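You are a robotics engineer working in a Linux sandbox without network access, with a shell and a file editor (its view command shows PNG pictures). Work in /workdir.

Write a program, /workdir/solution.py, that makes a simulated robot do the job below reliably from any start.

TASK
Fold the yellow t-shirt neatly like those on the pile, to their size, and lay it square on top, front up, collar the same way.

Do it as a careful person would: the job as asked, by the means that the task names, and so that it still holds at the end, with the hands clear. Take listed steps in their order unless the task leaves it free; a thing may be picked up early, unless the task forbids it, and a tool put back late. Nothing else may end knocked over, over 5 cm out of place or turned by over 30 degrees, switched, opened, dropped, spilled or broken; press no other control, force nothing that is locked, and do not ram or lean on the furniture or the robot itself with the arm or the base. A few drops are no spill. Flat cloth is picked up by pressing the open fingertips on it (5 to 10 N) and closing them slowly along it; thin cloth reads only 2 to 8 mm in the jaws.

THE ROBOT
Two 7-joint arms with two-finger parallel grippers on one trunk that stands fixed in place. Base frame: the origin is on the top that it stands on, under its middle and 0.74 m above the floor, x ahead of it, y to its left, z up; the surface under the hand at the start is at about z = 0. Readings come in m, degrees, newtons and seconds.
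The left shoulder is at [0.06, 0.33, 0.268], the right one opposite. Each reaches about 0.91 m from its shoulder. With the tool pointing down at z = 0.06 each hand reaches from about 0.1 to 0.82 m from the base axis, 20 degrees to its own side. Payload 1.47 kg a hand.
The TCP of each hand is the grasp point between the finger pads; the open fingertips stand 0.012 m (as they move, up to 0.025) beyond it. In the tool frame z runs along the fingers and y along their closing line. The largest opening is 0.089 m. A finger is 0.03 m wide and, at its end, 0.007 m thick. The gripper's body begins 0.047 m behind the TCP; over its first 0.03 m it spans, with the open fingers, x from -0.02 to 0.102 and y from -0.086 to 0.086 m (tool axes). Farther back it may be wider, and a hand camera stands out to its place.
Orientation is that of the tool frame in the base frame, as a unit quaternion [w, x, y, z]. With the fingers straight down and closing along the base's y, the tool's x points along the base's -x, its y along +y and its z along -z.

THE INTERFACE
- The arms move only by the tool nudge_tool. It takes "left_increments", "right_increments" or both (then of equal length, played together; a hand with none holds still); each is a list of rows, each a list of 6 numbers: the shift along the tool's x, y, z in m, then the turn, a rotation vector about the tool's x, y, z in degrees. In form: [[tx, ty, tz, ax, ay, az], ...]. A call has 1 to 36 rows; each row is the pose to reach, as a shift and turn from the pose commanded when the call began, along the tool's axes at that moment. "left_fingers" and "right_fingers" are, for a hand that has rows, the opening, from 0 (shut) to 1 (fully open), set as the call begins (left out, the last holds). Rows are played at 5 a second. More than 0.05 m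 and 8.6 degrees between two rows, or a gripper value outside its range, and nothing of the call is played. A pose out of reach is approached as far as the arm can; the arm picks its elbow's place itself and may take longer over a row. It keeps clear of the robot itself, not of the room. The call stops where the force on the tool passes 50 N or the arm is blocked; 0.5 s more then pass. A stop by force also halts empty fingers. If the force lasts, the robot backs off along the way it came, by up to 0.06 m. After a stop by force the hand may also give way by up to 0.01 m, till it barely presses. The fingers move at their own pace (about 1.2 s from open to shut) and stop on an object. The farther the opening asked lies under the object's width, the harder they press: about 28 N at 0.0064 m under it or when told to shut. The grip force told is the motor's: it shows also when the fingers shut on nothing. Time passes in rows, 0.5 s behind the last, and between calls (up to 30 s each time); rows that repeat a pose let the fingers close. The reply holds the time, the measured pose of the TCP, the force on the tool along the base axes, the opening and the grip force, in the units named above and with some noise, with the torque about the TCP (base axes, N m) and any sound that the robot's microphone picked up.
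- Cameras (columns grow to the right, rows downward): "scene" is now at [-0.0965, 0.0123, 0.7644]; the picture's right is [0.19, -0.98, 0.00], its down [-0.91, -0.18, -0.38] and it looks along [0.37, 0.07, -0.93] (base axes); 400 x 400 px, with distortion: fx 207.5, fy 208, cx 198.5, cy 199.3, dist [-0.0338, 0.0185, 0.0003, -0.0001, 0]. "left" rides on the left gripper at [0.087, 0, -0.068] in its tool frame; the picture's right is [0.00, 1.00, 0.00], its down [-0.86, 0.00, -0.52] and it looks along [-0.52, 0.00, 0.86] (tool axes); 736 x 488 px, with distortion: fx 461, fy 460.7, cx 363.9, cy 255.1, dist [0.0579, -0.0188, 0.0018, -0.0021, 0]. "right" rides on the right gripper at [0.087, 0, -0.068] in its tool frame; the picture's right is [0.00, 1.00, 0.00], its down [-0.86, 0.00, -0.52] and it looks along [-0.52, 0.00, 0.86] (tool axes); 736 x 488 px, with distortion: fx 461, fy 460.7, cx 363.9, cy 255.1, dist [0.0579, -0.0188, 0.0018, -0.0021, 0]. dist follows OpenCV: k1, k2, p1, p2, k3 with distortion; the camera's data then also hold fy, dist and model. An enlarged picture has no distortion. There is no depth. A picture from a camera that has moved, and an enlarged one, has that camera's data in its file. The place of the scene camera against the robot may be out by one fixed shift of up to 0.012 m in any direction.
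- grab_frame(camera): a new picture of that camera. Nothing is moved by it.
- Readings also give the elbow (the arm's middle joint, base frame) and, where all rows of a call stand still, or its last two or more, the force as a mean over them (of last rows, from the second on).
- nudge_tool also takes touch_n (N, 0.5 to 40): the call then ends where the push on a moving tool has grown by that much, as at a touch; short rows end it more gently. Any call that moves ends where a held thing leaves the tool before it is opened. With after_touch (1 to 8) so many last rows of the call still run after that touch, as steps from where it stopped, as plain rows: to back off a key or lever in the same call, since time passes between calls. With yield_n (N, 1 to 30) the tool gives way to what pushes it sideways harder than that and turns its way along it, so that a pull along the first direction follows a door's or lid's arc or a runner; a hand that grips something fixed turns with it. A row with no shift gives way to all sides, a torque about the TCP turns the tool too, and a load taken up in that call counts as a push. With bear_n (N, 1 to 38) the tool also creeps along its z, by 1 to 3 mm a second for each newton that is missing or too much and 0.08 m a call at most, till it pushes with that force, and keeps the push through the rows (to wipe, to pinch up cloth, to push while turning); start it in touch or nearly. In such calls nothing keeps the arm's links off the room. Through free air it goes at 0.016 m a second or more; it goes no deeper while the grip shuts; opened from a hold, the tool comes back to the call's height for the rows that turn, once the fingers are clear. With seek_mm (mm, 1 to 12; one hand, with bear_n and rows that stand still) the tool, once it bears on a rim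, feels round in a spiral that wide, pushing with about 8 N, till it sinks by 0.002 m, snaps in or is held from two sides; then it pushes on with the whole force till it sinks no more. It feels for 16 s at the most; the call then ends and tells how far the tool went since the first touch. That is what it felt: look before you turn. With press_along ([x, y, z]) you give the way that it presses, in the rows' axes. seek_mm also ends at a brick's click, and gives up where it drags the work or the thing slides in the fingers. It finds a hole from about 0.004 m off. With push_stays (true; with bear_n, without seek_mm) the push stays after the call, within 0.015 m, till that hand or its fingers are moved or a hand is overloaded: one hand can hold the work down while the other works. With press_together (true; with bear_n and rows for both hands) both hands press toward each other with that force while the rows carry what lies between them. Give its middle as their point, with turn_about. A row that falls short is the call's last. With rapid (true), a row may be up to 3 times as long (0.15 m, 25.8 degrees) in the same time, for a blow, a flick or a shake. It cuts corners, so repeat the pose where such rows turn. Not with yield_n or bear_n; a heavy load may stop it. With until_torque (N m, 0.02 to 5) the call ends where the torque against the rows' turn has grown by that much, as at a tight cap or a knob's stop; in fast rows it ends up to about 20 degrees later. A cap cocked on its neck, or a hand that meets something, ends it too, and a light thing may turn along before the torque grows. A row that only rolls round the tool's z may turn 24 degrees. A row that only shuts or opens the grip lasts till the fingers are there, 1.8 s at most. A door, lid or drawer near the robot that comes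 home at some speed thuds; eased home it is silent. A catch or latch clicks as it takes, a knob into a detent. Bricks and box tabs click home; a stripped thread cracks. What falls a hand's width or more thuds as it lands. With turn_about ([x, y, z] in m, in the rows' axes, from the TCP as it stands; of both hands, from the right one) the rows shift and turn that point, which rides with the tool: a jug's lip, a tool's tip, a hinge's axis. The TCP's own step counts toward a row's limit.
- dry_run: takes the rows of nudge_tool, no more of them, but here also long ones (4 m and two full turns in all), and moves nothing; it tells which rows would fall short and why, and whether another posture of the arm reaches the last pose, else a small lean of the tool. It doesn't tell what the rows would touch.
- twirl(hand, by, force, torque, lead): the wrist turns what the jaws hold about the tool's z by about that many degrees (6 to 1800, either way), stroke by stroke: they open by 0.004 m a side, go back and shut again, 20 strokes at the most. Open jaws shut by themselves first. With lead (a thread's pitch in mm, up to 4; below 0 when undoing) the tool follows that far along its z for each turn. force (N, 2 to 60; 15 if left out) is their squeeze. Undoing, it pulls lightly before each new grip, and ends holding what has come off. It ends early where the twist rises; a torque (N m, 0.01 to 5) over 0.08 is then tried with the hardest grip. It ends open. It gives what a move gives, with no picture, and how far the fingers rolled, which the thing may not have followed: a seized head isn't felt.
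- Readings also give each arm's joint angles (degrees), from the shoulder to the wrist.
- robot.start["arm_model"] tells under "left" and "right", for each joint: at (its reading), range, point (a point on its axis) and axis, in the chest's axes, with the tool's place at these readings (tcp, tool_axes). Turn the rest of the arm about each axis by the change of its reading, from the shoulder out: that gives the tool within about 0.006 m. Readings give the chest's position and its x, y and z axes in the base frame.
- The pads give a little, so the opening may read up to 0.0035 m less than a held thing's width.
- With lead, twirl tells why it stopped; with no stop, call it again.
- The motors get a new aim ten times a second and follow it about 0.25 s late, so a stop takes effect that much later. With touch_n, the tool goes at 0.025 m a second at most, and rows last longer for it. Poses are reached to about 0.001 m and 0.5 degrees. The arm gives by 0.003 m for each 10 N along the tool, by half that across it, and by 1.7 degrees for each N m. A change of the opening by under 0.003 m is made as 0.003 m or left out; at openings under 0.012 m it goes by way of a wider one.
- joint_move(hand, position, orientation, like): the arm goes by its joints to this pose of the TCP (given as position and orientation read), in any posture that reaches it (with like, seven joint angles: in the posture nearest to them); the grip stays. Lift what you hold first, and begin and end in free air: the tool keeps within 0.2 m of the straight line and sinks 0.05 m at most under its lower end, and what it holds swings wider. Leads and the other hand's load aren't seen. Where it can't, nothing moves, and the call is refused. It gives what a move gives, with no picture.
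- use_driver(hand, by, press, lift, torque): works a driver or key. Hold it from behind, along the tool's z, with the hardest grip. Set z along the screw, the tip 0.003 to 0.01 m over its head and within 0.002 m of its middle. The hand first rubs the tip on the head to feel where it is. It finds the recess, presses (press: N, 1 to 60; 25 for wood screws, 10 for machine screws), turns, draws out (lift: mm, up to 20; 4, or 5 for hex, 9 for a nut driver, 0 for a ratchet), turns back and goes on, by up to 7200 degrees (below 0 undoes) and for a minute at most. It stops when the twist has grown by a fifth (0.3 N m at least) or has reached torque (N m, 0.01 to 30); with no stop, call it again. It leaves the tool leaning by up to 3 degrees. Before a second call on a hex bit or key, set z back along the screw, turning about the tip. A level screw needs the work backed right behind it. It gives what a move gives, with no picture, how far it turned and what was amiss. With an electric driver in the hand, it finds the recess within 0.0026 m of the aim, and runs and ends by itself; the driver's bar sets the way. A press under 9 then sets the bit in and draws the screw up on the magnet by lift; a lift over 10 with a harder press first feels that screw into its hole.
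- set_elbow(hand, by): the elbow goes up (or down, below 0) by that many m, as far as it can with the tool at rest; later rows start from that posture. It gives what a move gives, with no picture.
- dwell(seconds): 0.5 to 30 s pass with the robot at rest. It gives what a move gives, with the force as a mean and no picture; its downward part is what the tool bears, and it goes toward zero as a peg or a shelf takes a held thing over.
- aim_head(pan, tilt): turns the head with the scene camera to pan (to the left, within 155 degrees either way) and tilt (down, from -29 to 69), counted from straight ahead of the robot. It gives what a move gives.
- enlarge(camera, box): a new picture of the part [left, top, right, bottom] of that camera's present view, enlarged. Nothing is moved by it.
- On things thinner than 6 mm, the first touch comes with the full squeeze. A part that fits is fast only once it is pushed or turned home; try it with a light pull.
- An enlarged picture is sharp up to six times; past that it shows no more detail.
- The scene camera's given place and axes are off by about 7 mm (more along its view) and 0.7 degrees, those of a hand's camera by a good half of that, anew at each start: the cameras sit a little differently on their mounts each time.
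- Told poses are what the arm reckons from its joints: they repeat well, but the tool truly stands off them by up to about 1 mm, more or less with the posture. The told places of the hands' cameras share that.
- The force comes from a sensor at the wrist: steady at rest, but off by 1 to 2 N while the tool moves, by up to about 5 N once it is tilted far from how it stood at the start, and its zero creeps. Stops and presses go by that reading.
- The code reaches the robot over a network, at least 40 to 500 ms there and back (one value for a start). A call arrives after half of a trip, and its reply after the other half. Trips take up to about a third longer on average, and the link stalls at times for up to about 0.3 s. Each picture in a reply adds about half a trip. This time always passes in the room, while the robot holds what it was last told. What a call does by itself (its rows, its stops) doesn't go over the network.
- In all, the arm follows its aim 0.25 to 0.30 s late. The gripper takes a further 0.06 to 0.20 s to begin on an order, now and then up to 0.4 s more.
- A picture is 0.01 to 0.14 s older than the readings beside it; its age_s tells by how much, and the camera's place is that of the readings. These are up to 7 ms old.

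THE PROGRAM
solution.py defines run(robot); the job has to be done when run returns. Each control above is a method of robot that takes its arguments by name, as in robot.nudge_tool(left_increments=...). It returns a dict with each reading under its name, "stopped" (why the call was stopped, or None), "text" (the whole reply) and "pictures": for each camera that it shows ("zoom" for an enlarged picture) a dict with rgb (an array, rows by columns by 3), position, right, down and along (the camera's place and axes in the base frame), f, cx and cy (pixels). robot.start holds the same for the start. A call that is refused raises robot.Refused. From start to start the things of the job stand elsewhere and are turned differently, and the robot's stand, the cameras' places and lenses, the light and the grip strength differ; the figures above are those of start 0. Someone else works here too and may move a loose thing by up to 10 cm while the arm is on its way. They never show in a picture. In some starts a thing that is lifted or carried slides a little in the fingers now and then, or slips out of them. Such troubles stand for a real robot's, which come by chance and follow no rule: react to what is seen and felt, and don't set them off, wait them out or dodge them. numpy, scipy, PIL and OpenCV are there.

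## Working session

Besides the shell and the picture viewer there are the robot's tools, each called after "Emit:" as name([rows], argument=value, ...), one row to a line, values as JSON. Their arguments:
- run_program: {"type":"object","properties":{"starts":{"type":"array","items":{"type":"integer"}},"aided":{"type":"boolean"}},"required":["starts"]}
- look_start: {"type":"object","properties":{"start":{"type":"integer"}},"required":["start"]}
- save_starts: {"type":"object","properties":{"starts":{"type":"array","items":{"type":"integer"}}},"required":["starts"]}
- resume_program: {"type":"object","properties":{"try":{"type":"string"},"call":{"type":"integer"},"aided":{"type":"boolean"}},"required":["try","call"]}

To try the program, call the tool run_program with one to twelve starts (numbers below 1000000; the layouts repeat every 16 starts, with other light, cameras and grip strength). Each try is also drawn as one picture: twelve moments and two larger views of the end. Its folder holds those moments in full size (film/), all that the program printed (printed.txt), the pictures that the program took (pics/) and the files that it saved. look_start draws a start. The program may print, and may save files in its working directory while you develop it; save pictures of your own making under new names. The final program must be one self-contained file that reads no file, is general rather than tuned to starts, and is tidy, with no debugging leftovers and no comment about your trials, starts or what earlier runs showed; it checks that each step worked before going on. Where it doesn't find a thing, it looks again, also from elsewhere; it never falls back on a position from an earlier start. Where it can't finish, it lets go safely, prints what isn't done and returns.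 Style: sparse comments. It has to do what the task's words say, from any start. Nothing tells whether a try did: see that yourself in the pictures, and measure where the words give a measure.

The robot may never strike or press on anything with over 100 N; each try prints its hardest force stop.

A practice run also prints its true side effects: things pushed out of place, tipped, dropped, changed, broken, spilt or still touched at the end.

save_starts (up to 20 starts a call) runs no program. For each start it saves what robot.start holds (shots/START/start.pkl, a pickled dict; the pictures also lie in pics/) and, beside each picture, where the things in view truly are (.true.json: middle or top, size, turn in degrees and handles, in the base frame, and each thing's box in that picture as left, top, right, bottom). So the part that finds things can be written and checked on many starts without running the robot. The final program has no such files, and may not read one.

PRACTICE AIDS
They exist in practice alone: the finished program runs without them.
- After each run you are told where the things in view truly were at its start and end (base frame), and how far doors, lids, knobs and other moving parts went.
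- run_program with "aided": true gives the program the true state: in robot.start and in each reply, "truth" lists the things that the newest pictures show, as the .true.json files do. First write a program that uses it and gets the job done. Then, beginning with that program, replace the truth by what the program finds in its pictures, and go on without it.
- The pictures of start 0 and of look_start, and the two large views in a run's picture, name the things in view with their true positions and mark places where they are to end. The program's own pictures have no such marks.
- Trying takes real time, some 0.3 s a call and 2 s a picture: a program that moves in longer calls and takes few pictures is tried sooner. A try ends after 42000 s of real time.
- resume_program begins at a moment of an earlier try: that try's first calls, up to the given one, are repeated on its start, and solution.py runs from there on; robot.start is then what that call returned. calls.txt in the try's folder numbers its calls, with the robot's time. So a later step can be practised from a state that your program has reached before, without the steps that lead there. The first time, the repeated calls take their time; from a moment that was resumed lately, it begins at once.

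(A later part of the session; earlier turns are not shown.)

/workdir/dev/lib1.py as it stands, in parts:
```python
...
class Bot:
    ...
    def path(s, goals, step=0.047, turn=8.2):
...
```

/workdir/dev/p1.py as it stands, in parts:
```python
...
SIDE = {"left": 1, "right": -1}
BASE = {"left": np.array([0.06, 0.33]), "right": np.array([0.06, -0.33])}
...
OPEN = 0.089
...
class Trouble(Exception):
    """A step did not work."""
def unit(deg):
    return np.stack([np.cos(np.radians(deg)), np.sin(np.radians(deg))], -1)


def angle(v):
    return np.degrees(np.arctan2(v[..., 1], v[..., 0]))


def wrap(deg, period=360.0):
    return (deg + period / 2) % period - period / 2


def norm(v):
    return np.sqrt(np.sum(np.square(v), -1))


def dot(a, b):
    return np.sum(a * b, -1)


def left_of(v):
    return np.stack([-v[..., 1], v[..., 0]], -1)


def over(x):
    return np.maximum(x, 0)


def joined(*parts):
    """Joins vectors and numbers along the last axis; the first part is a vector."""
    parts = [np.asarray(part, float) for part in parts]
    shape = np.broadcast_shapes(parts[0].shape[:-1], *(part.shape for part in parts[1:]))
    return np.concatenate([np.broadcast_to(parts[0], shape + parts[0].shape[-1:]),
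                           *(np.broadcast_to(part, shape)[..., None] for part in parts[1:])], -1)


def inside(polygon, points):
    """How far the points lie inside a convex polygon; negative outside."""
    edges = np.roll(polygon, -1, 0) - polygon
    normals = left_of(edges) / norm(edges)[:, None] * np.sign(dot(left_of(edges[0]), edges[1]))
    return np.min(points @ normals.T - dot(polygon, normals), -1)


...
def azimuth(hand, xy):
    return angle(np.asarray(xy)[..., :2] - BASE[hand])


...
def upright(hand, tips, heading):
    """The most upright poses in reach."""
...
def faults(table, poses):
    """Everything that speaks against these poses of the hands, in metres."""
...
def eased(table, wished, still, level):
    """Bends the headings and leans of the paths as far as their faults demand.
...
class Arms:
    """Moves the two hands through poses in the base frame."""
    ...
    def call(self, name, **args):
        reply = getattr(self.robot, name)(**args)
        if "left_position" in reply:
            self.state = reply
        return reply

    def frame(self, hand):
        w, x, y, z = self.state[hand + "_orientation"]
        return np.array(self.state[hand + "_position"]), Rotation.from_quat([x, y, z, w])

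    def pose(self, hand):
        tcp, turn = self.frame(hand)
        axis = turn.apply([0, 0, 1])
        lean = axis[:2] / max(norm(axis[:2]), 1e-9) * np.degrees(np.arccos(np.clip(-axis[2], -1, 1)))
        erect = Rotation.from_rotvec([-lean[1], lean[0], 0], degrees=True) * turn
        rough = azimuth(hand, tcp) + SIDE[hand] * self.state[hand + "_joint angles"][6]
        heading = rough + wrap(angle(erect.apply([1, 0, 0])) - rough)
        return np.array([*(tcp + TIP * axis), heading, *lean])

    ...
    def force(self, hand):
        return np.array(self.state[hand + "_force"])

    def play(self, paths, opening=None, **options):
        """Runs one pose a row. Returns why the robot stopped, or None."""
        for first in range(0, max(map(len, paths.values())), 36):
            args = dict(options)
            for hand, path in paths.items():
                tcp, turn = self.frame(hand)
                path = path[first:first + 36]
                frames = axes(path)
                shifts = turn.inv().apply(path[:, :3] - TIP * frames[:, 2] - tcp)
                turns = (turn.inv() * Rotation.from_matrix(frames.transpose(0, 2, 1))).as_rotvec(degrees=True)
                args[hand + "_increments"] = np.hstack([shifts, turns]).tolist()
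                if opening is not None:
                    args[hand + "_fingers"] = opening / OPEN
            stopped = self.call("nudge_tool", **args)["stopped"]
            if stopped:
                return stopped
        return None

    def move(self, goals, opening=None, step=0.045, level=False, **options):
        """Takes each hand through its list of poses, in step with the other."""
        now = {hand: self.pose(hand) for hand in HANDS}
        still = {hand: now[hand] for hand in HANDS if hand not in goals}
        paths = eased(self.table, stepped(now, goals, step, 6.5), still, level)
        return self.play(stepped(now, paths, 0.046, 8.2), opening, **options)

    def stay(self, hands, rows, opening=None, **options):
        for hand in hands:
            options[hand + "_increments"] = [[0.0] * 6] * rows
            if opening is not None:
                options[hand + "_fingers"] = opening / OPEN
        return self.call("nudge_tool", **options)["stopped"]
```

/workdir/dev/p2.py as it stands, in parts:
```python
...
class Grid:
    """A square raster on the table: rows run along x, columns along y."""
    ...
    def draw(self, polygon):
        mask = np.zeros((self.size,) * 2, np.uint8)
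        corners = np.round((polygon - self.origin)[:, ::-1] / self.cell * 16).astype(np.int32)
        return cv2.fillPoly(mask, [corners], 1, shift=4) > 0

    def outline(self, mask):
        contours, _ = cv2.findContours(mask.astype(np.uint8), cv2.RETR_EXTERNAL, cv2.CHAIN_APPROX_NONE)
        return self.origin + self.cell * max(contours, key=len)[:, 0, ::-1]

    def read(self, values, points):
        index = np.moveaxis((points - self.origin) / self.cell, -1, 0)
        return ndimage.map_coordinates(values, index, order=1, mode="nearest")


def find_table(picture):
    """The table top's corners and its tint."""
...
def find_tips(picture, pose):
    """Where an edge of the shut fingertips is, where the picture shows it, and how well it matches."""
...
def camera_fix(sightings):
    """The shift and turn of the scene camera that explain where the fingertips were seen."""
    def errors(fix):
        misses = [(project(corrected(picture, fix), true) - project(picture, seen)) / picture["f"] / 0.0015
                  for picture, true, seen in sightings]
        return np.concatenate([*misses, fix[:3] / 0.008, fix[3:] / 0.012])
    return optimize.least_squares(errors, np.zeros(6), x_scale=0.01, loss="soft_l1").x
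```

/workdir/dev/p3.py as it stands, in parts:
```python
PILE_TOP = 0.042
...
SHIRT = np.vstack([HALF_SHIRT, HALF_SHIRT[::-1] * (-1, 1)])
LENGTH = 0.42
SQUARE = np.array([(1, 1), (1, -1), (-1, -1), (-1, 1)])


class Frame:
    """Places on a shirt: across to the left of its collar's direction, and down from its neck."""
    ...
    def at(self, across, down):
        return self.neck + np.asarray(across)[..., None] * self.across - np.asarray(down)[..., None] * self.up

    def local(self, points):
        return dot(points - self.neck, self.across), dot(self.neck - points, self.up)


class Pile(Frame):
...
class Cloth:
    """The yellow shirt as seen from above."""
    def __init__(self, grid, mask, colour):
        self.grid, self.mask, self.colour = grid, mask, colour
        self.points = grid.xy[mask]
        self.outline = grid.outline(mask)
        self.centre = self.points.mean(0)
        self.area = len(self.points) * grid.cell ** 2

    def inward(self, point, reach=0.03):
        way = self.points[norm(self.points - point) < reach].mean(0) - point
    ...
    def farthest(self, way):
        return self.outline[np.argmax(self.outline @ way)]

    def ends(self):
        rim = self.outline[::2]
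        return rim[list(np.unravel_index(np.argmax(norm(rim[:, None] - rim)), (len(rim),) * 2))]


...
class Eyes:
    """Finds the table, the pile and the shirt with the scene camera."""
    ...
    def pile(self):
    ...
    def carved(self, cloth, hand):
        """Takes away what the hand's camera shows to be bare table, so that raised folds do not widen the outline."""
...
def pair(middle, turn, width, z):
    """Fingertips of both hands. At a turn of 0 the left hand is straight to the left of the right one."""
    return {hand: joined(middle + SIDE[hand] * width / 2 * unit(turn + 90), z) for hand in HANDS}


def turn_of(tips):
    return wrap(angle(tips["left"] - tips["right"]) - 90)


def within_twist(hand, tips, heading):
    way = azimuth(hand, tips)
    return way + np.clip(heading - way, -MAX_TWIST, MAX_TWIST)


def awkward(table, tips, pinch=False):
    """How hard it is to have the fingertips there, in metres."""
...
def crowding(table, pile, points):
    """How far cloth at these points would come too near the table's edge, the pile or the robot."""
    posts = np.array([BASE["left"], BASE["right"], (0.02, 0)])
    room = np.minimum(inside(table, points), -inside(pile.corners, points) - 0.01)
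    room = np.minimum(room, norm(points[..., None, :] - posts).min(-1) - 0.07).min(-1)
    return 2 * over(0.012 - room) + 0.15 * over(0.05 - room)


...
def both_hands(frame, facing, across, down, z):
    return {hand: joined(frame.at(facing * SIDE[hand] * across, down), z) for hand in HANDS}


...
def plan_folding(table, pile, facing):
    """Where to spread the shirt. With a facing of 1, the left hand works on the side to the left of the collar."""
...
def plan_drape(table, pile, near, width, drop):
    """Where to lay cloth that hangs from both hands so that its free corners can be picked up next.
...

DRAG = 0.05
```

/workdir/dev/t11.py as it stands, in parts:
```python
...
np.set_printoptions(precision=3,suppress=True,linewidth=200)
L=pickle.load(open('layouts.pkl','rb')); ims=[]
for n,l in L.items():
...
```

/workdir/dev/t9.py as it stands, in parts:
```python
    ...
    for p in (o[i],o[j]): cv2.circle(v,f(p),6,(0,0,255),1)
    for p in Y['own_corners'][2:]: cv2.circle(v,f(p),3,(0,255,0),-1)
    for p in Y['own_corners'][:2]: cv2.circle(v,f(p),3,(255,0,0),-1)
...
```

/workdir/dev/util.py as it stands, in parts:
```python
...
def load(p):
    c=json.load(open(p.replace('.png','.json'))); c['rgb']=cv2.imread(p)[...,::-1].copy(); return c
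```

View /tmp/m.png

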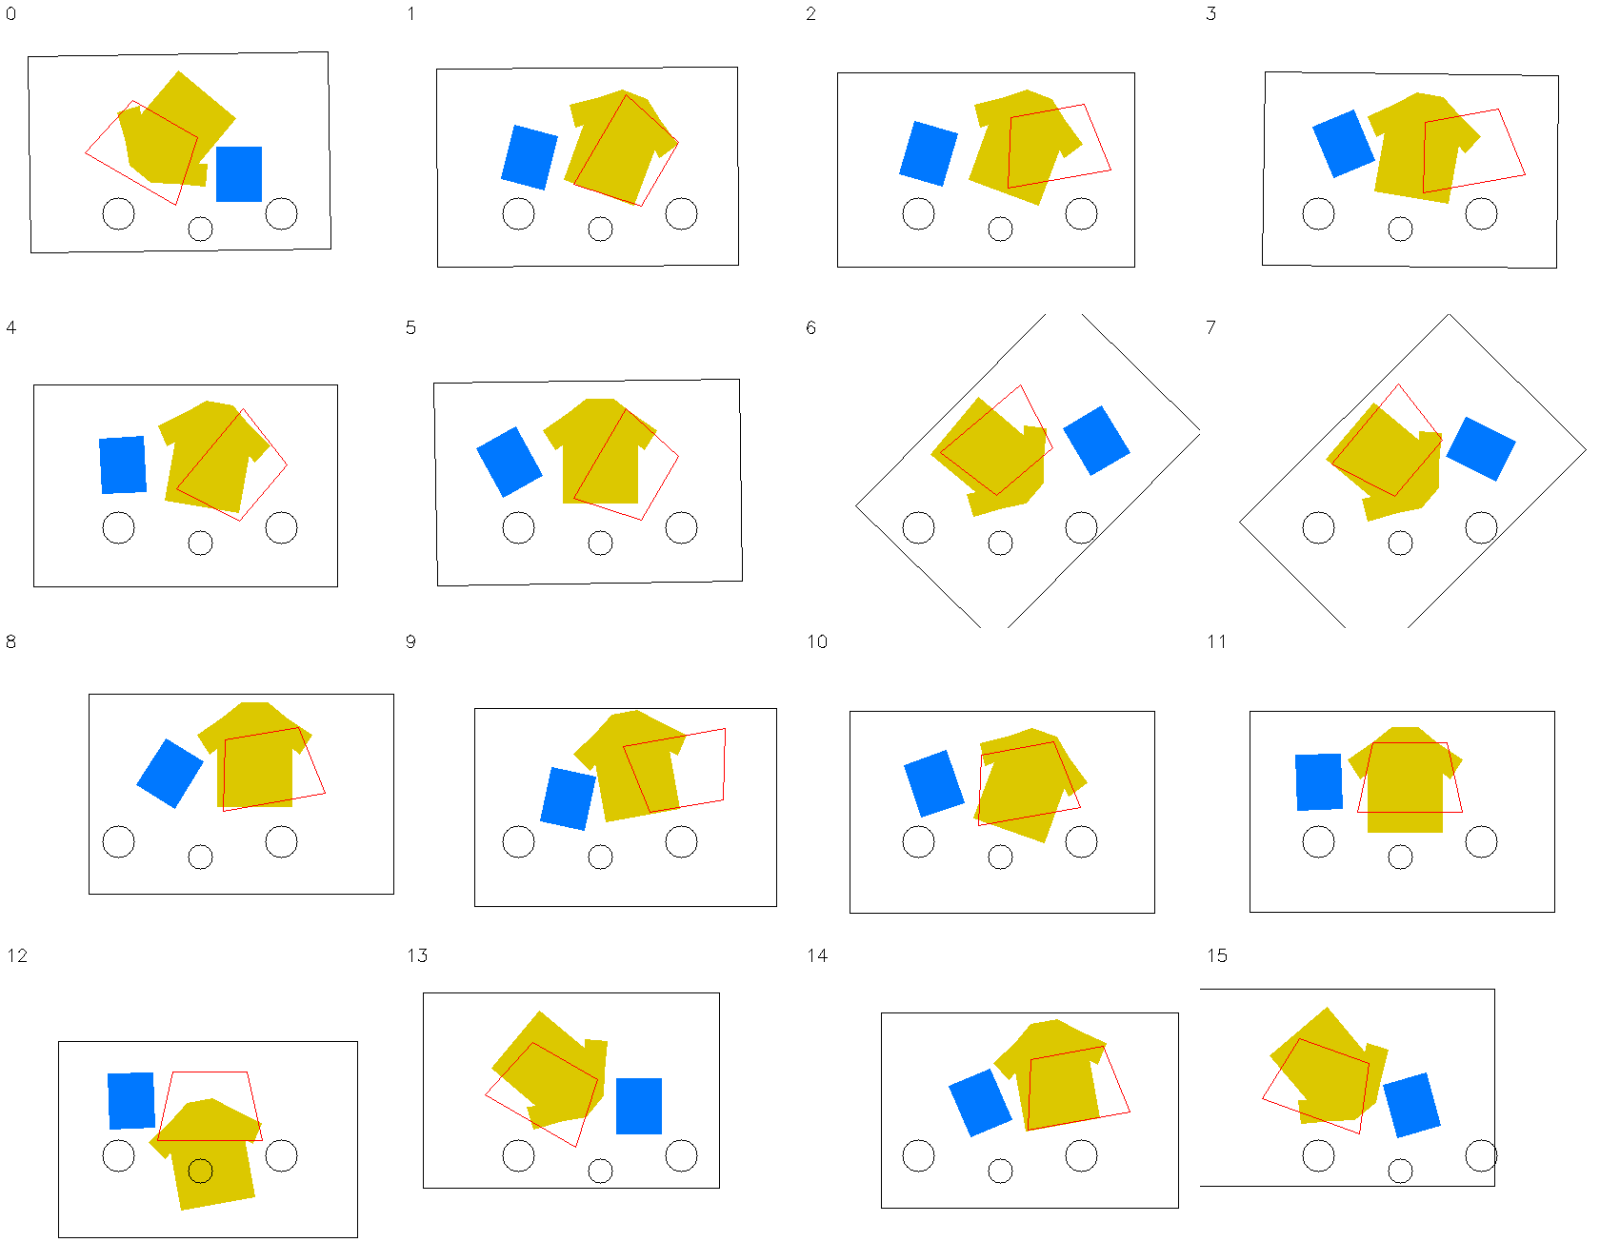

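```bash
cd /workdir/dev; python3 - <<'EOF'
s=open('p3.py').read()
s=s.replace('''    room = np.minimum(inside(table, points), -inside(pile.corners, points) - 0.01)
    room = np.minimum(room, norm(points[..., None, :] - posts).min(-1) - 0.07).min(-1)
''','''    room = np.min([inside(table, points), -inside(pile.corners, points) - 0.01, points[..., 0] - 0.04,
                   norm(points[..., None, :] - posts).min(-1) - 0.07], (0, -1))
''')
s=s.replace("\n\nDRAG = 0.05\n","").replace("LENGTH = 0.42\n","LENGTH = 0.42\nDRAG = 0.04             # cloth is pulled this much farther than it is long, to draw out creases\n")
s=s.replace('''    def ends(self):''','''    def gaps(self, points):
        """How far the points lie outside the outline; negative inside."""
        return self.grid.read(self.distance, points)

    def fit(self, guess, shape):
        """The frame near the guess in which the shape lies best on the outline."""
        rim = np.concatenate(np.linspace(shape, np.roll(shape, -1, 0), 6, endpoint=False)).T
        x = [*guess.neck, guess.heading]
        for scale in (0.02, 0.005):
            x = optimize.least_squares(lambda x: self.gaps(Frame(x[:2], x[2]).at(*rim)), x, loss="cauchy", f_scale=scale,
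                                       x_scale=(0.01, 0.01, 3), diff_step=1e-3).x
        return Frame(x[:2], x[2])

    def ends(self):''')
s=s.replace('''        self.area = len(self.points) * grid.cell ** 2
''','''        self.area = len(self.points) * grid.cell ** 2
        self.distance = grid.cell * (ndimage.distance_transform_edt(~mask) - ndimage.distance_transform_edt(mask))
''')
s=s.replace(", diff_step=1e-3","")
open('p3.py','w').write(s)
EOF
cat > p4.py <<'EOF'


def choose_headings(table, keys, wishes, turns=None):
    """Headings for a pinch at the first key, near the wished ones or their opposites, that suit the later keys too."""
    hands = list(keys[0])
    bends = np.array([0, -20, 20, -45, 45, 90])
    picks = np.array(list(itertools.product(range(2 * len(bends)), repeat=len(hands)))).T
    cost, headings = 0, {}
    for hand, pick in zip(hands, picks):
        way = azimuth(hand, keys[0][hand])
        headings[hand] = way + wrap(wishes[hand] + np.hstack([bends, bends + 180])[pick] - way)
        cost = cost + 3e-4 * abs(bends[pick % len(bends)]) + 1e-5 * abs(headings[hand] - way)
    for k, key in enumerate(keys):
        poses = {}
        for hand in hands:
            wish = headings[hand] + (0 if turns is None else turns[k] - turns[0])
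            poses[hand] = upright(hand, key[hand], within_twist(hand, key[hand], wish))
            cost = cost + 2e-4 * abs(poses[hand][:, 3] - wish)
            if k == 0:
                cost = cost + 2e-3 * abs(dot(poses[hand][:, 4:], left_of(unit(wish))))
        cost = cost + faults(table, poses).sum(-1) * (2 if k == 0 else 0.5)
    best = np.argmin(cost)
    return {hand: headings[hand][best] for hand in hands}


class Worker:
    """The steps of the job."""

    def __init__(self, robot):
        table, wood = find_table(robot.start["pictures"]["scene"])
        self.arms = Arms(robot, table)
        self.eyes = Eyes(self.arms)
        self.eyes.wood = wood
        self.pile = None
        self.held = {}

    @property
    def table(self):
        return self.arms.table

    def go(self, goals, **options):
        stopped = self.arms.move(goals, **options)
        miss = max(norm(self.arms.pose(hand)[:3] - way[-1][:3]) for hand, way in goals.items())
        if miss > 0.02:
            raise Trouble(f"a hand fell short by {miss:.2f} m: {stopped}")

    def park(self, opening=None):
        """Takes the hands up and out of the camera's way."""
        goals = {}
        for hand in HANDS:
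            ways = -SIDE[hand] * np.arange(0, 60, 5)
            spots = BASE[hand] + 0.34 * unit(ways)
            best = np.argmax(np.minimum(inside(self.table, spots), 0.15))
            pose = self.arms.pose(hand)
            pose[2] = max(pose[2], min(pose[2] + 0.1, 0.2))
            heading = np.clip(pose[3], ways[best] - 90, ways[best] + 90)
            goals[hand] = [pose, joined(spots[best], 0.33, heading, 0, 0)]
        self.go(goals, opening=opening)

    def look(self):
        self.eyes.look()
        self.pile = self.eyes.pile()
        return self.eyes.cloth()

    def set_up(self):
        """Finds the table, and the scene camera's true place from where it sees the fingertips."""
        self.arms.call("aim_head", pan=0, tilt=60)
        self.park(opening=0)
        self.eyes.look()
        eye, middle, sightings = self.eyes.scene["position"][:2], self.table.mean(0), []
        for x, y in ((0.46, 0.28), (0.24, 0.13), (0.42, 0.12)):
            goals = {}
            for hand in HANDS:
                spots = np.linspace((x, SIDE[hand] * y), middle, 20)
                spot = spots[np.argmax(np.minimum(inside(self.table, spots), 0.16))]
                goals[hand] = [joined(spot, 0.14, angle(spot - eye), *(-25 * unit(angle(spot - eye))))]
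            self.arms.move(goals)
            for hand in HANDS:
                pose = self.arms.pose(hand)
                picture = self.eyes.zoom(pose[None, :3])
                *points, match = find_tips(picture, pose)
                if match > 0.85:
                    sightings.append((picture, *points))
            if len(sightings) >= 4:
                break
        self.eyes.fix = camera_fix(sightings)
        self.park(opening=OPEN)
        self.eyes.look()
        self.arms.table, self.eyes.wood = find_table(self.eyes.scene)

    def look_behind(self, cloth):
        """Looks back at the cloth from its far side with a hand's camera."""
        way = angle(cloth.centre - self.eyes.scene["position"][:2])
        views = [(hand, upright(hand, joined(cloth.centre + 0.12 * unit(way + turn), 0.27), way + turn), turn)
                 for hand in HANDS for turn in (0, -30, 30)]
        hand, pose, _ = min(views, key=lambda v: faults(self.table, {v[0]: v[1]}).sum() + 1e-4 * abs(v[2])
                            + 1e-3 * norm(v[1][4:]) + 0.01 * norm(v[1][:2] - BASE[v[0]]))
        self.go({hand: [pose]}, opening=OPEN)
        return self.eyes.carved(cloth, hand)

    def pinch(self, tips, headings, opening=0.03, hover=0.1, lean=None):
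        """Presses the open fingertips on the cloth and shuts them. The tips' z is just above the cloth."""
        arms = self.arms
        still = {hand: arms.pose(hand) for hand in HANDS if hand not in tips}
        low = {hand: joined(at, headings[hand], *(lean or {}).get(hand, (0, 0)))[None] for hand, at in tips.items()}
        low = {hand: path[0] for hand, path in eased(self.table, low, still, True).items()}
        above = {hand: pose + (0, 0, hover, 0, 0, 0) for hand, pose in low.items()}
        self.go({hand: [above[hand]] for hand in tips}, opening=opening)
        self.go({hand: [low[hand]] for hand in tips}, level=True, step=0.035)
        for _ in range(3):
            arms.stay(tips, 3, bear_n=6)
            if min(arms.force(hand)[2] for hand in tips) > 3.5:
                break
        arms.stay(tips, 1, 0, bear_n=6)
        turn = turn_of(tips) if len(tips) == 2 else 0
        self.held = {hand: arms.pose(hand)[3] - turn for hand in tips}
        self.check_hold()

    def check_hold(self):
        if any(self.arms.width(hand) < 0.001 for hand in self.held):
            raise Trouble("the cloth is not in the fingers")

    def carry(self, keys, lean=None, follow=True, **options):
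        """Takes the held cloth through the fingertip places. The hands turn with the line between them."""
        goals = {hand: [] for hand in self.held}
        for k, key in enumerate(keys):
            for hand, offset in self.held.items():
                heading = offset + turn_of(key) if follow else self.arms.pose(hand)[3]
                tilt = (0, 0) if lean is None else lean[k]
                goals[hand].append(joined(key[hand], within_twist(hand, key[hand], heading), *tilt))
        if "touch_n" in options:
            self.arms.move(goals, **options)
        else:
            self.go(goals, **options)
        self.check_hold()

    def let_go(self, back=(0, 0, 0), opening=0.05):
        hands, self.held = list(self.held), {}
        self.arms.stay(hands, 1, opening)
        if np.any(back):
            self.arms.move({hand: [self.arms.pose(hand) + (*back, 0, 0, 0)] for hand in hands}, step=0.02)
        self.park()

    def tips(self):
        return {hand: self.arms.pose(hand)[:3] for hand in self.held}

    def drape(self, corners, cloth, inset, frame, facing, span, drop):
        """Lifts the cloth by two corners, draws it taut and lays it so that the hands end at the frame's neck."""
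        inward = [cloth.inward(corner) for corner in corners]
        spots = [joined(corner + inset * way, 0.012) for corner, way in zip(corners, inward)]
        order = (0, 1) if abs(turn_of(dict(zip(HANDS, spots)))) < 90 else (1, 0)
        tips = {hand: spots[k] for hand, k in zip(HANDS, order)}
        width = norm(spots[0] - spots[1])

        def line(width, down, z):
            return both_hands(frame, facing, width / 2, down, z)

        keys = [tips, line(span, drop + DRAG, drop), line(span, 0, 0.01)]
        wishes = {hand: angle(inward[k]) for hand, k in zip(HANDS, order)}
        self.pinch(tips, choose_headings(self.table, keys, wishes, [turn_of(key) for key in keys]), hover=0.12)
        middle = (spots[0] + spots[1])[:2] / 2
        high = drop + 0.07
        self.carry([pair(middle, turn_of(tips), width - 0.01, 0.6 * drop), line(width - 0.01, drop / 2, high)])
        self.carry([line(span + 0.08, drop / 2, high)], touch_n=2.5)
        width = norm(np.subtract(*self.tips().values())) - 0.01
        self.hanging()
        self.carry([line(width, drop + DRAG, drop + 0.03), line(width, 0.05 + DRAG, 0.065), line(width, 0, 0.012)])
        self.let_go()
        return width

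    def hanging(self):
        pass

    def flip(self, frame, side, half, spots, wishes, slack, tilt):
        """Turns the cloth at the spots over the fold line, half the folded width from the shirt's middle."""
        phases = np.radians([0, 40, 75, 110, 145, 180])
        arcs = []
        for spot, give in zip(spots, slack):
            across, down = frame.local(spot)
            reach = side * across - half
            arcs.append(joined(frame.at(side * (half + give / 2 + (reach - give / 2) * np.cos(phases)), down),
                               0.012 + 0.005 * phases / np.pi + 0.65 * reach * np.sin(phases)))
        choices = [dict(zip(hands, range(len(spots)))) for hands in itertools.permutations(HANDS, len(spots))]
        roles = min(choices, key=lambda r: sum(awkward(self.table, {h: arcs[k][i] for h, k in r.items()}, i == 0) for i in (0, -1)))
        keys = [{hand: arcs[k][i] for hand, k in roles.items()} for i in range(len(phases))]
        self.pinch(keys[0], choose_headings(self.table, [keys[0], keys[-1]], {hand: wishes[k] for hand, k in roles.items()}), hover=0.06)
        out = side * frame.across
        self.carry(keys[1:], lean=[tilt * phase / np.pi * out for phase in phases[1:]], follow=False, step=0.03)
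        self.let_go(back=(*(-0.02 * out), 0.01) if tilt else (0, 0, 0), opening=0.035)
EOF
cat > dbg.py <<'EOF'


import time, json, pickle, traceback
_LOG = open("log.txt", "w"); _T0 = time.time(); DATA = {"looks": []}
np.set_printoptions(precision=3, suppress=True, linewidth=200)
def log(*a):
    print(*a, file=_LOG, flush=True)
def show(arms, tag):
    s = arms.state
    log("%s t=%.1f real=%.0f %s" % (tag, s["time_s"], time.time() - _T0, (s["stopped"] or "")[:130]))
    for h in HANDS:
        p = arms.pose(h)
        log("   %s %.3f %.3f %.3f h%.0f l(%.0f,%.0f) F%s w%.4f g%.0f q%s" % (h[0], *p, s[h + "_force"], s[h + "_width"], s[h + "_grip_force"], [int(q) for q in s[h + "_joint angles"]]))
def truth(state):
    return {t["name"].replace("folded ", "").split()[0]: t for t in state.get("truth", [])}
STARTS = {(257,192):0,(288,33):1,(373,3):2,(288,-124):3,(245,-19):4,(357,56):5,(294,-147):6,(196,-92):7,(304,-205):8,(211,-178):9,(281,13):10,(306,-14):11,(267,-53):12,(208,156):13,(288,-153):14,(291,259):15}
def which(state):
    c = truth(state)["yellow"]["centre"]
    return min(STARTS.items(), key=lambda kv: abs(kv[0][0] - c[0] * 1000) + abs(kv[0][1] - c[1] * 1000))[1]
_call, _play = Arms.call, Arms.play
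def call(self, name, **args):
    reply = _call(self, name, **args)
    self.n = getattr(self, "n", 0) + 1
    if "truth" in reply and reply["truth"]: self.truth = truth(reply)
    if name == "nudge_tool":
        show(self, "#%d %s rows=%d" % (self.n, {k: round(v, 2) for k, v in args.items() if not k.endswith("increments")}, len(args.get("left_increments") or args.get("right_increments"))))
    return reply
def play(self, paths, opening=None, **options):
    count = len(next(iter(paths.values())))
    f = faults(self.table, {h: paths[h] if h in paths else np.tile(self.pose(h), (count, 1)) for h in HANDS}).max(0)
    if f.max() > 0.004: log("   FAULTS", f)
    out = _play(self, paths, opening, **options)
    for h, p in paths.items():
        e = self.pose(h) - p[-1]
        if "touch_n" not in options and (norm(e[:3]) > 0.005 or norm(e[3:]) > 3): log("   SHORT", h, e, self.state.get("text", "")[:300].replace("\n", " | "))
    return out
Arms.call, Arms.play = call, play
def keep(w, tag, picture=None, cloth=None, **more):
    Y = getattr(w.arms, "truth", {}).get("yellow")
    log("==", tag, "call", w.arms.n, Y, more)
    DATA["looks"].append(dict(tag=tag, picture=picture, truth=getattr(w.arms, "truth", None), fix=w.eyes.fix, wood=w.eyes.wood, table=w.table, scene=w.eyes.scene, outline=None if cloth is None else cloth.outline, **more))
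    pickle.dump(DATA, open("data.pkl", "wb"))
_zoom = Eyes.zoom
def zoom(self, points):
    self.last = _zoom(self, points)
    return self.last
Eyes.zoom = zoom
def snap(w, tag="hang"):
    P = np.array([w.arms.pose(h)[:3] for h in HANDS]); m = P.mean(0)
    pts = np.vstack([joined(m[:2] + 0.2 * SQUARE, 0), P + (0, 0, 0.03)])
    keep(w, tag, w.eyes.zoom(pts))
Worker.hanging = snap
EOF
cat > e6.py <<'EOF'

#        hem pinch, tilt, hands, last stage, extra shoulder lay
VAR = {1: ("bis", 0, 2, "S1", 0), 2: ("edge", 30, 2, "S1", 0), 3: ("along", 30, 2, "P", 0), 4: ("along", 0, 2, "S2", 0),
       5: ("bis", 30, 2, "S1", 1), 6: ("bis", 30, 2, "P", 0), 7: ("along", 30, 2, "S2", 0), 0: ("edge", 0, 2, "S1", 0),
       8: ("along", 30, 2, "P", 0), 9: ("bis", 30, 2, "S2", 0), 10: ("along", 30, 2, "S2", 0), 11: ("edge", 30, 2, "P", 0),
       12: ("bis", 30, 2, "S1", 0), 13: ("bis", 30, 2, "S1", 0), 14: ("along", 30, 2, "S1", 0), 15: ("along", 30, 2, "P", 0)}
HALF = 0.088
STRIP = np.array([(0.054, 0), (HALF, 0.028), (HALF, 0.42), (-HALF, 0.42), (-HALF, 0.028), (-0.054, 0)])

def see(w, tag, frame=None, shape=None):
    if GHOST and frame is not None:
        g = Grid(frame.at(0, 0.2), 0.4, 0.0015)
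        return Cloth(g, g.draw(frame.at(*shape.T)), None)
    cloth = w.look()
    keep(w, tag, w.eyes.last, cloth, pile=(w.pile.neck, w.pile.heading, w.pile.width, w.pile.length), frame=None if frame is None else (frame.neck, frame.heading))
    return cloth

def job(w, n):
    hemv, tilt, _, last, extra = VAR[n]
    w.set_up()
    cloth = see(w, "start")
    facing = 1 if abs(w.pile.heading) > 90 else -1
    F, cost = plan_folding(w.table, w.pile, facing)
    G, f, cost2 = plan_drape(w.table, w.pile, cloth.centre, 0.42, 0.28)
    log("plans", F.neck, F.heading, cost, G.neck, G.heading, f, cost2)
    cloth = w.look_behind(cloth)
    keep(w, "carved", w.eyes.last, cloth, ends=cloth.ends())
    w.drape(cloth.ends(), cloth, 0.015, G, f, 0.42, 0.29)
    cloth = see(w, "cuffs laid", G, np.array([(.21, -.02), (.15, .28), (-.15, .28), (-.21, -.02)]))
    corners = [cloth.farthest(-G.up + s * 0.7 * G.across) for s in (1, -1)]
    F, cost = plan_folding(w.table, w.pile, facing)
    log("corners", corners)
    w.drape(corners, cloth, 0.022, Frame(F.at(0, 0.385), F.heading + 180), -facing, 0.26, 0.385)
    cloth = see(w, "hem laid", F, SHIRT)
    E = cloth.fit(F, SHIRT)
    if extra:
        corners = [cloth.outline[np.argmin(norm(cloth.outline - E.at(s * 0.115, 0.04)))] for s in (1, -1)]
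        w.drape(corners, cloth, 0.018, Frame(F.at(0, 0.08), F.heading), facing, 0.2, 0.345)
        cloth = see(w, "shoulders laid", F, SHIRT)
        E = cloth.fit(F, SHIRT)
    log("fit", E.neck, E.heading)
    for side in (1, -1):
        u, v = E.local(cloth.outline)
        cuff = cloth.outline[np.argmax(side * u - 10 * over(abs(v - 0.15) - 0.1))]
        hem = cloth.farthest(side * E.across - E.up)
        out = side * E.across
        spot, wish, give = {"bis": (hem + 0.022 * cloth.inward(hem), angle(cloth.inward(hem)), 0.015), "edge": (hem - 0.01 * out + 0.02 * E.up, E.heading, 0.018),
                            "along": (hem - 0.012 * out + 0.025 * E.up, E.heading + 90, 0.012)}[hemv]
        w.flip(E, side, HALF, [cuff + 0.022 * cloth.inward(cuff), spot], [angle(cloth.inward(cuff)), wish], [0.015, give], tilt)
        cloth = see(w, "side %d" % side, E, SHIRT if side == 1 else STRIP)
    E = cloth.fit(E, STRIP)
    u, v = E.local(cloth.points)
    lo, hi = np.percentile(u[abs(v - 0.07) < 0.02], [1, 99])
    E = Frame(E.at((lo + hi) / 2, v[abs(u) < 0.07].min()), E.heading)
    log("strip", E.neck, E.heading, hi - lo)
    P, top = w.pile, PILE_TOP
    across = np.clip((hi - lo) / 2 - 0.017, 0.068, 0.085)
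    if last == "P":
        tips = both_hands(E, facing, 0.068, 0.028, 0.012)
        phases = np.radians([30, 60, 90, 120, 150, 180])
        keys = [both_hands(E, facing, 0.068, 0.215 - 0.182 * np.cos(a), 0.012 + 0.012 * a / np.pi + 0.12 * np.sin(a)) for a in phases]
        w.pinch(tips, choose_headings(w.table, [tips, keys[-1]], {h: E.heading + 90 for h in HANDS}), hover=0.06)
        w.carry(keys, lean=[30 * a / np.pi * E.up for a in phases], step=0.04)
        w.let_go(back=(*(-0.025 * E.up), 0.008), opening=0.035)
        K = Frame(E.at(0, 0.44), E.heading + 180)
        shape = STRIP * (1, 1); shape[2:4, 1] = 0.225
        cloth = see(w, "half", K, shape)
        K = cloth.fit(K, shape)
        tips = both_hands(K, -facing, 0.068, 0.055, 0.03)
        line = lambda s, z: both_hands(P, -facing, 0.068, s, top + z)
        keys = [tips, line(0.245, 0.16), line(0.07, 0.02)]
        w.pinch(tips, choose_headings(w.table, keys, {h: K.heading + 90 for h in HANDS}, [turn_of(k) for k in keys]), opening=0.045, hover=0.06)
        w.carry([both_hands(K, -facing, 0.068, 0.1, 0.2), line(0.17, 0.22)])
        snap(w, "packet hangs")
        P = w.pile
        w.carry([line(0.235, 0.17), line(0.11, 0.05), line(0.075, 0.022)], step=0.03)
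        w.let_go(opening=0.06)
    else:
        hang = 0.365 if last == "S1" else 0.37
        tips = both_hands(E, facing, across, 0.04, 0.016)
        line = lambda s, z: both_hands(P, -facing, across - (0 if last == "S1" else 0.012), s, top + z)
        keys = [tips, line(0.04, hang), line(0.245, 0.16), line(0.055, 0.02)]
        if last == "S2":
            tips = keys[0] = both_hands(E, facing, 0.072, 0.038, 0.016)
            line = lambda s, z: both_hands(P, -facing, 0.066, s, top + z)
        heads = choose_headings(w.table, keys, {h: E.heading + (90 if last == "S1" else 0) for h in HANDS}, [turn_of(k) for k in keys])
        log("heads", heads, E.heading)
        w.pinch(tips, heads, hover=0.06)
        mid = E.at(0, 0.12)
        sep = norm(np.subtract(*line(0, 0).values()))
        w.carry([pair(mid, turn_of(tips), sep, 0.33), pair((mid + P.at(0, 0.06)) / 2, (turn_of(tips) + turn_of(keys[1])) / 2, sep, top + hang + 0.04), line(0.03, hang + 0.035)], step=0.04)
        w.arms.stay(HANDS, 3)
        snap(w, "strip hangs")
        w.carry([line(0.04, hang), line(0.245, 0.165)], step=0.035)
        snap(w, "hem down")
        w.carry([line(0.17, 0.135), line(0.1, 0.075), line(0.055, 0.022)], lean=[-a * P.up for a in (12, 25, 35)], step=0.03)
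        w.let_go(back=(*(0.04 * P.up), 0.004), opening=0.04)
    if not GHOST:
        w.eyes.look()
        keep(w, "end", w.eyes.zoom(joined(P.at(0, 0.11) + 0.17 * SQUARE, 0.05)), pile=(P.neck, P.heading, P.width, P.length))

def run(robot):
    n = which(robot.start)
    w = Worker(robot)
    log("layout", n, VAR[n])
    try:
        job(w, n)
        print("done")
    except Exception as e:
        log(traceback.format_exc()); print("failed", e)
        if not GHOST:
            w.held = dict.fromkeys(HANDS); w.let_go(); see(w, "failed")
EOF
cat > ghost.py <<'EOF'
GHOST = True
_move, _stay = Arms.move, Arms.stay
def gmove(self, goals, opening=None, step=0.045, level=False, **options):
    if options.pop("touch_n", None):
        a, b = goals["left"][0], goals["right"][0]; d = (a - b)[:2] / norm((a - b)[:2]) * 0.04
        a[:2] -= d; b[:2] += d
    for way in goals.values():
        for p in way: p[2] = max(p[2], FLOOR)
    return _move(self, goals, opening, 0.045, level, **options)
Arms.move = gmove
Arms.stay = lambda self, hands, rows, opening=None, **o: None
Arms.force = lambda self, hand: np.array([0, 0, 6])
Worker.check_hold = lambda self: None
Worker.hanging = lambda self: None
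def go(self, goals, **options): self.arms.move(goals, **options)
Worker.go = go
snap = lambda *a: None
EOF
cat > mock.py <<'EOF'
import sys,pickle,os
os.chdir('/workdir/dev'); FLOOR=0.0
src=''.join(open(f).read() for f in ('p1.py','p2.py','p3.py','p4.py','dbg.py',sys.argv[1],'ghost.py'))
L=pickle.load(open('layouts.pkl','rb')); os.chdir('/tmp'); exec(compile(src,'sol','exec'))
class Robot:
    class Refused(Exception): pass
    def __init__(s,n):
        s.start=pickle.load(open(f'/workdir/shots/{n}/start.pkl','rb')); s.start.setdefault('stopped',None); s.s=dict(s.start)
        s.start['truth']=[L[n]['Y']]; s.tw={h:SIDE[h]*s.s[h+'_joint angles'][6] for h in HANDS}
    def aim_head(s,**k): return s.s
    def nudge_tool(s,**k):
        s.s=dict(s.s); a=Arms(s,None); a.state=s.s
        for h in HANDS:
            rows=k.get(h+'_increments')
            if not rows: continue
            assert len(rows)<=36
            p,R=a.frame(h); lp,lR=p,R; head=a.pose(h)[3]
            for r in rows:
                q,Q=p+R.apply(r[:3]),R*Rotation.from_rotvec(r[3:],degrees=True)
                assert norm(q-lp)<=0.05 and np.degrees((lR.inv()*Q).magnitude())<=8.6,(norm(q-lp),np.degrees((lR.inv()*Q).magnitude()))
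                lp,lR=q,Q; head+=wrap(angle(Q.apply([1,0,0]))-head)
            x,y,z,w=Q.as_quat(); s.s[h+'_position']=q; s.s[h+'_orientation']=[w,x,y,z]; s.s[h+'_joint angles']=[0]*6+[SIDE[h]*(head-azimuth(h,q))]; n=len(rows)
        s.s['time_s']+=0.2*n+0.7
        return s.s
for n in map(int,sys.argv[2:]):
    l=L[n]; _LOG=open(f'/tmp/mock{n}.txt','w'); t0=time.time()
    def set_up(w):
        w.arms.table=l['table']; w.park(); w.eyes.scene={'position':np.array([-.083,0,.77])}; w.eyes.last=None
    def look(w):
        w.pile=Pile(l['pile']+0.111*unit(l['p']),l['p'],0.18,0.222); c=np.array(l['Y']['centre'][:2]); a,b=(np.array(p[:2]) for p in l['Y']['own_corners'][2:])
        e=unit(angle(b-a)+10); g=Grid(c,0.2,0.0015); return Cloth(g,g.draw(np.array([c+.12*e,c+.09*left_of(e),c-.125*e,c-.09*left_of(e)])),None)
    Worker.set_up=set_up; Worker.look=look; Eyes.carved=lambda s,c,h:c
    r=Robot(n); run(r); _LOG.close(); txt=open(f'/tmp/mock{n}.txt').read()
    print(n,'sim %.0f cpu %.0f'%(r.s['time_s'],time.time()-t0)); lines=txt.splitlines()
    for i,x in enumerate(lines):
        if 'FAULTS' in x: print('  ',x,lines[i+1][:50])
    if 'Traceback' in txt: print(txt[txt.index('Traceback'):])
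EOF
(python3 mock.py e6.py 0 1 2 3 4 5 6 7 > /tmp/a.txt 2>&1 &  python3 mock.py e6.py 8 9 10 11 12 13 14 15 > /tmp/b.txt 2>&1; wait); cat /tmp/a.txt /tmp/b.txt
```

```text
done
0 sim 89 cpu 15
      FAULTS [0.    0.    0.    0.    0.    0.005 0.    0.    0.   ] #26 {} rows=8 t=81.4 real=15 
done
1 sim 94 cpu 24
      FAULTS [0.206 0.073 0.    0.    0.    0.03  0.021 0.    0.015] #27 {} rows=11 t=87.7 real=38 
      FAULTS [0.093 0.06  0.    0.    0.    0.025 0.019 0.    0.014] #28 {} rows=2 t=88.8 real=38 
      FAULTS [0.212 0.027 0.    0.    0.    0.021 0.014 0.    0.027] #29 {} rows=24 t=94.3 real=39 
done
2 sim 92 cpu 13
done
3 sim 100 cpu 14
done
4 sim 87 cpu 16
      FAULTS [0.201 0.08  0.    0.    0.    0.003 0.    0.    0.   ] #27 {} rows=13 t=81.3 real=82 
      FAULTS [0.2   0.06  0.    0.    0.    0.002 0.    0.    0.04 ] #28 {} rows=5 t=83.0 real=82 
done
5 sim 114 cpu 15
      FAULTS [0.216 0.08  0.    0.    0.    0.    0.    0.    0.   ] #35 {} rows=17 t=108.1 real=98 
      FAULTS [0.226 0.053 0.    0.    0.    0.    0.    0.    0.   ] #36 {} rows=5 t=109.8 real=98 
done
6 sim 103 cpu 12
done
7 sim 82 cpu 7
done
8 sim 101 cpu 14
      FAULTS [0.001 0.    0.    0.005 0.    0.    0.    0.006 0.   ] #13 {} rows=21 t=39.9 real=10 
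      FAULTS [0.    0.    0.    0.    0.    0.    0.    0.    0.013] #19 {} rows=15 t=54.7 real=11 
      FAULTS [0.    0.    0.022 0.    0.198 0.1   0.    0.    0.005] #27 {} rows=16 t=80.5 real=14 
      FAULTS [0.    0.    0.011 0.    0.104 0.102 0.    0.    0.003] #28 {} rows=2 t=81.6 real=14 
      FAULTS [0.    0.    0.    0.    0.161 0.078 0.    0.    0.   ] #29 {} rows=21 t=86.5 real=14 
done
9 sim 97 cpu 14
      FAULTS [0.    0.    0.    0.005 0.    0.    0.    0.017 0.   ] #13 {} rows=20 t=41.1 real=22 
done
10 sim 96 cpu 16
      FAULTS [0.2   0.066 0.    0.    0.    0.    0.    0.    0.013] #29 {} rows=12 t=88.7 real=44 
      FAULTS [0.085 0.064 0.    0.    0.    0.    0.    0.    0.   ] #30 {} rows=3 t=90.0 real=44 
      FAULTS [0.162 0.102 0.141 0.    0.    0.    0.    0.    0.   ] #31 {} rows=28 t=96.3 real=44 
done
11 sim 98 cpu 11
done
12 sim 88 cpu 8
      FAULTS [0.    0.    0.    0.    0.    0.    0.041 0.    0.   ] #1 {} rows=21 t=4.9 real=56 
      FAULTS [0.    0.    0.    0.015 0.    0.    0.    0.004 0.   ] #13 {} rows=20 t=39.1 real=61 
      FAULTS [0.201 0.127 0.115 0.    0.    0.011 0.04  0.    0.035] #29 {} rows=11 t=81.9 real=63 
      FAULTS [0.217 0.104 0.091 0.    0.    0.009 0.035 0.    0.028] #30 {} rows=8 t=84.2 real=63 
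done
13 sim 99 cpu 20
done
14 sim 91 cpu 11
      FAULTS [0.    0.    0.    0.002 0.    0.    0.    0.012 0.   ] #13 {} rows=20 t=39.9 real=91 
      FAULTS [0.002 0.    0.    0.    0.    0.    0.    0.    0.017] #19 {} rows=17 t=55.5 real=92 
done
15 sim 98 cpu 13
```

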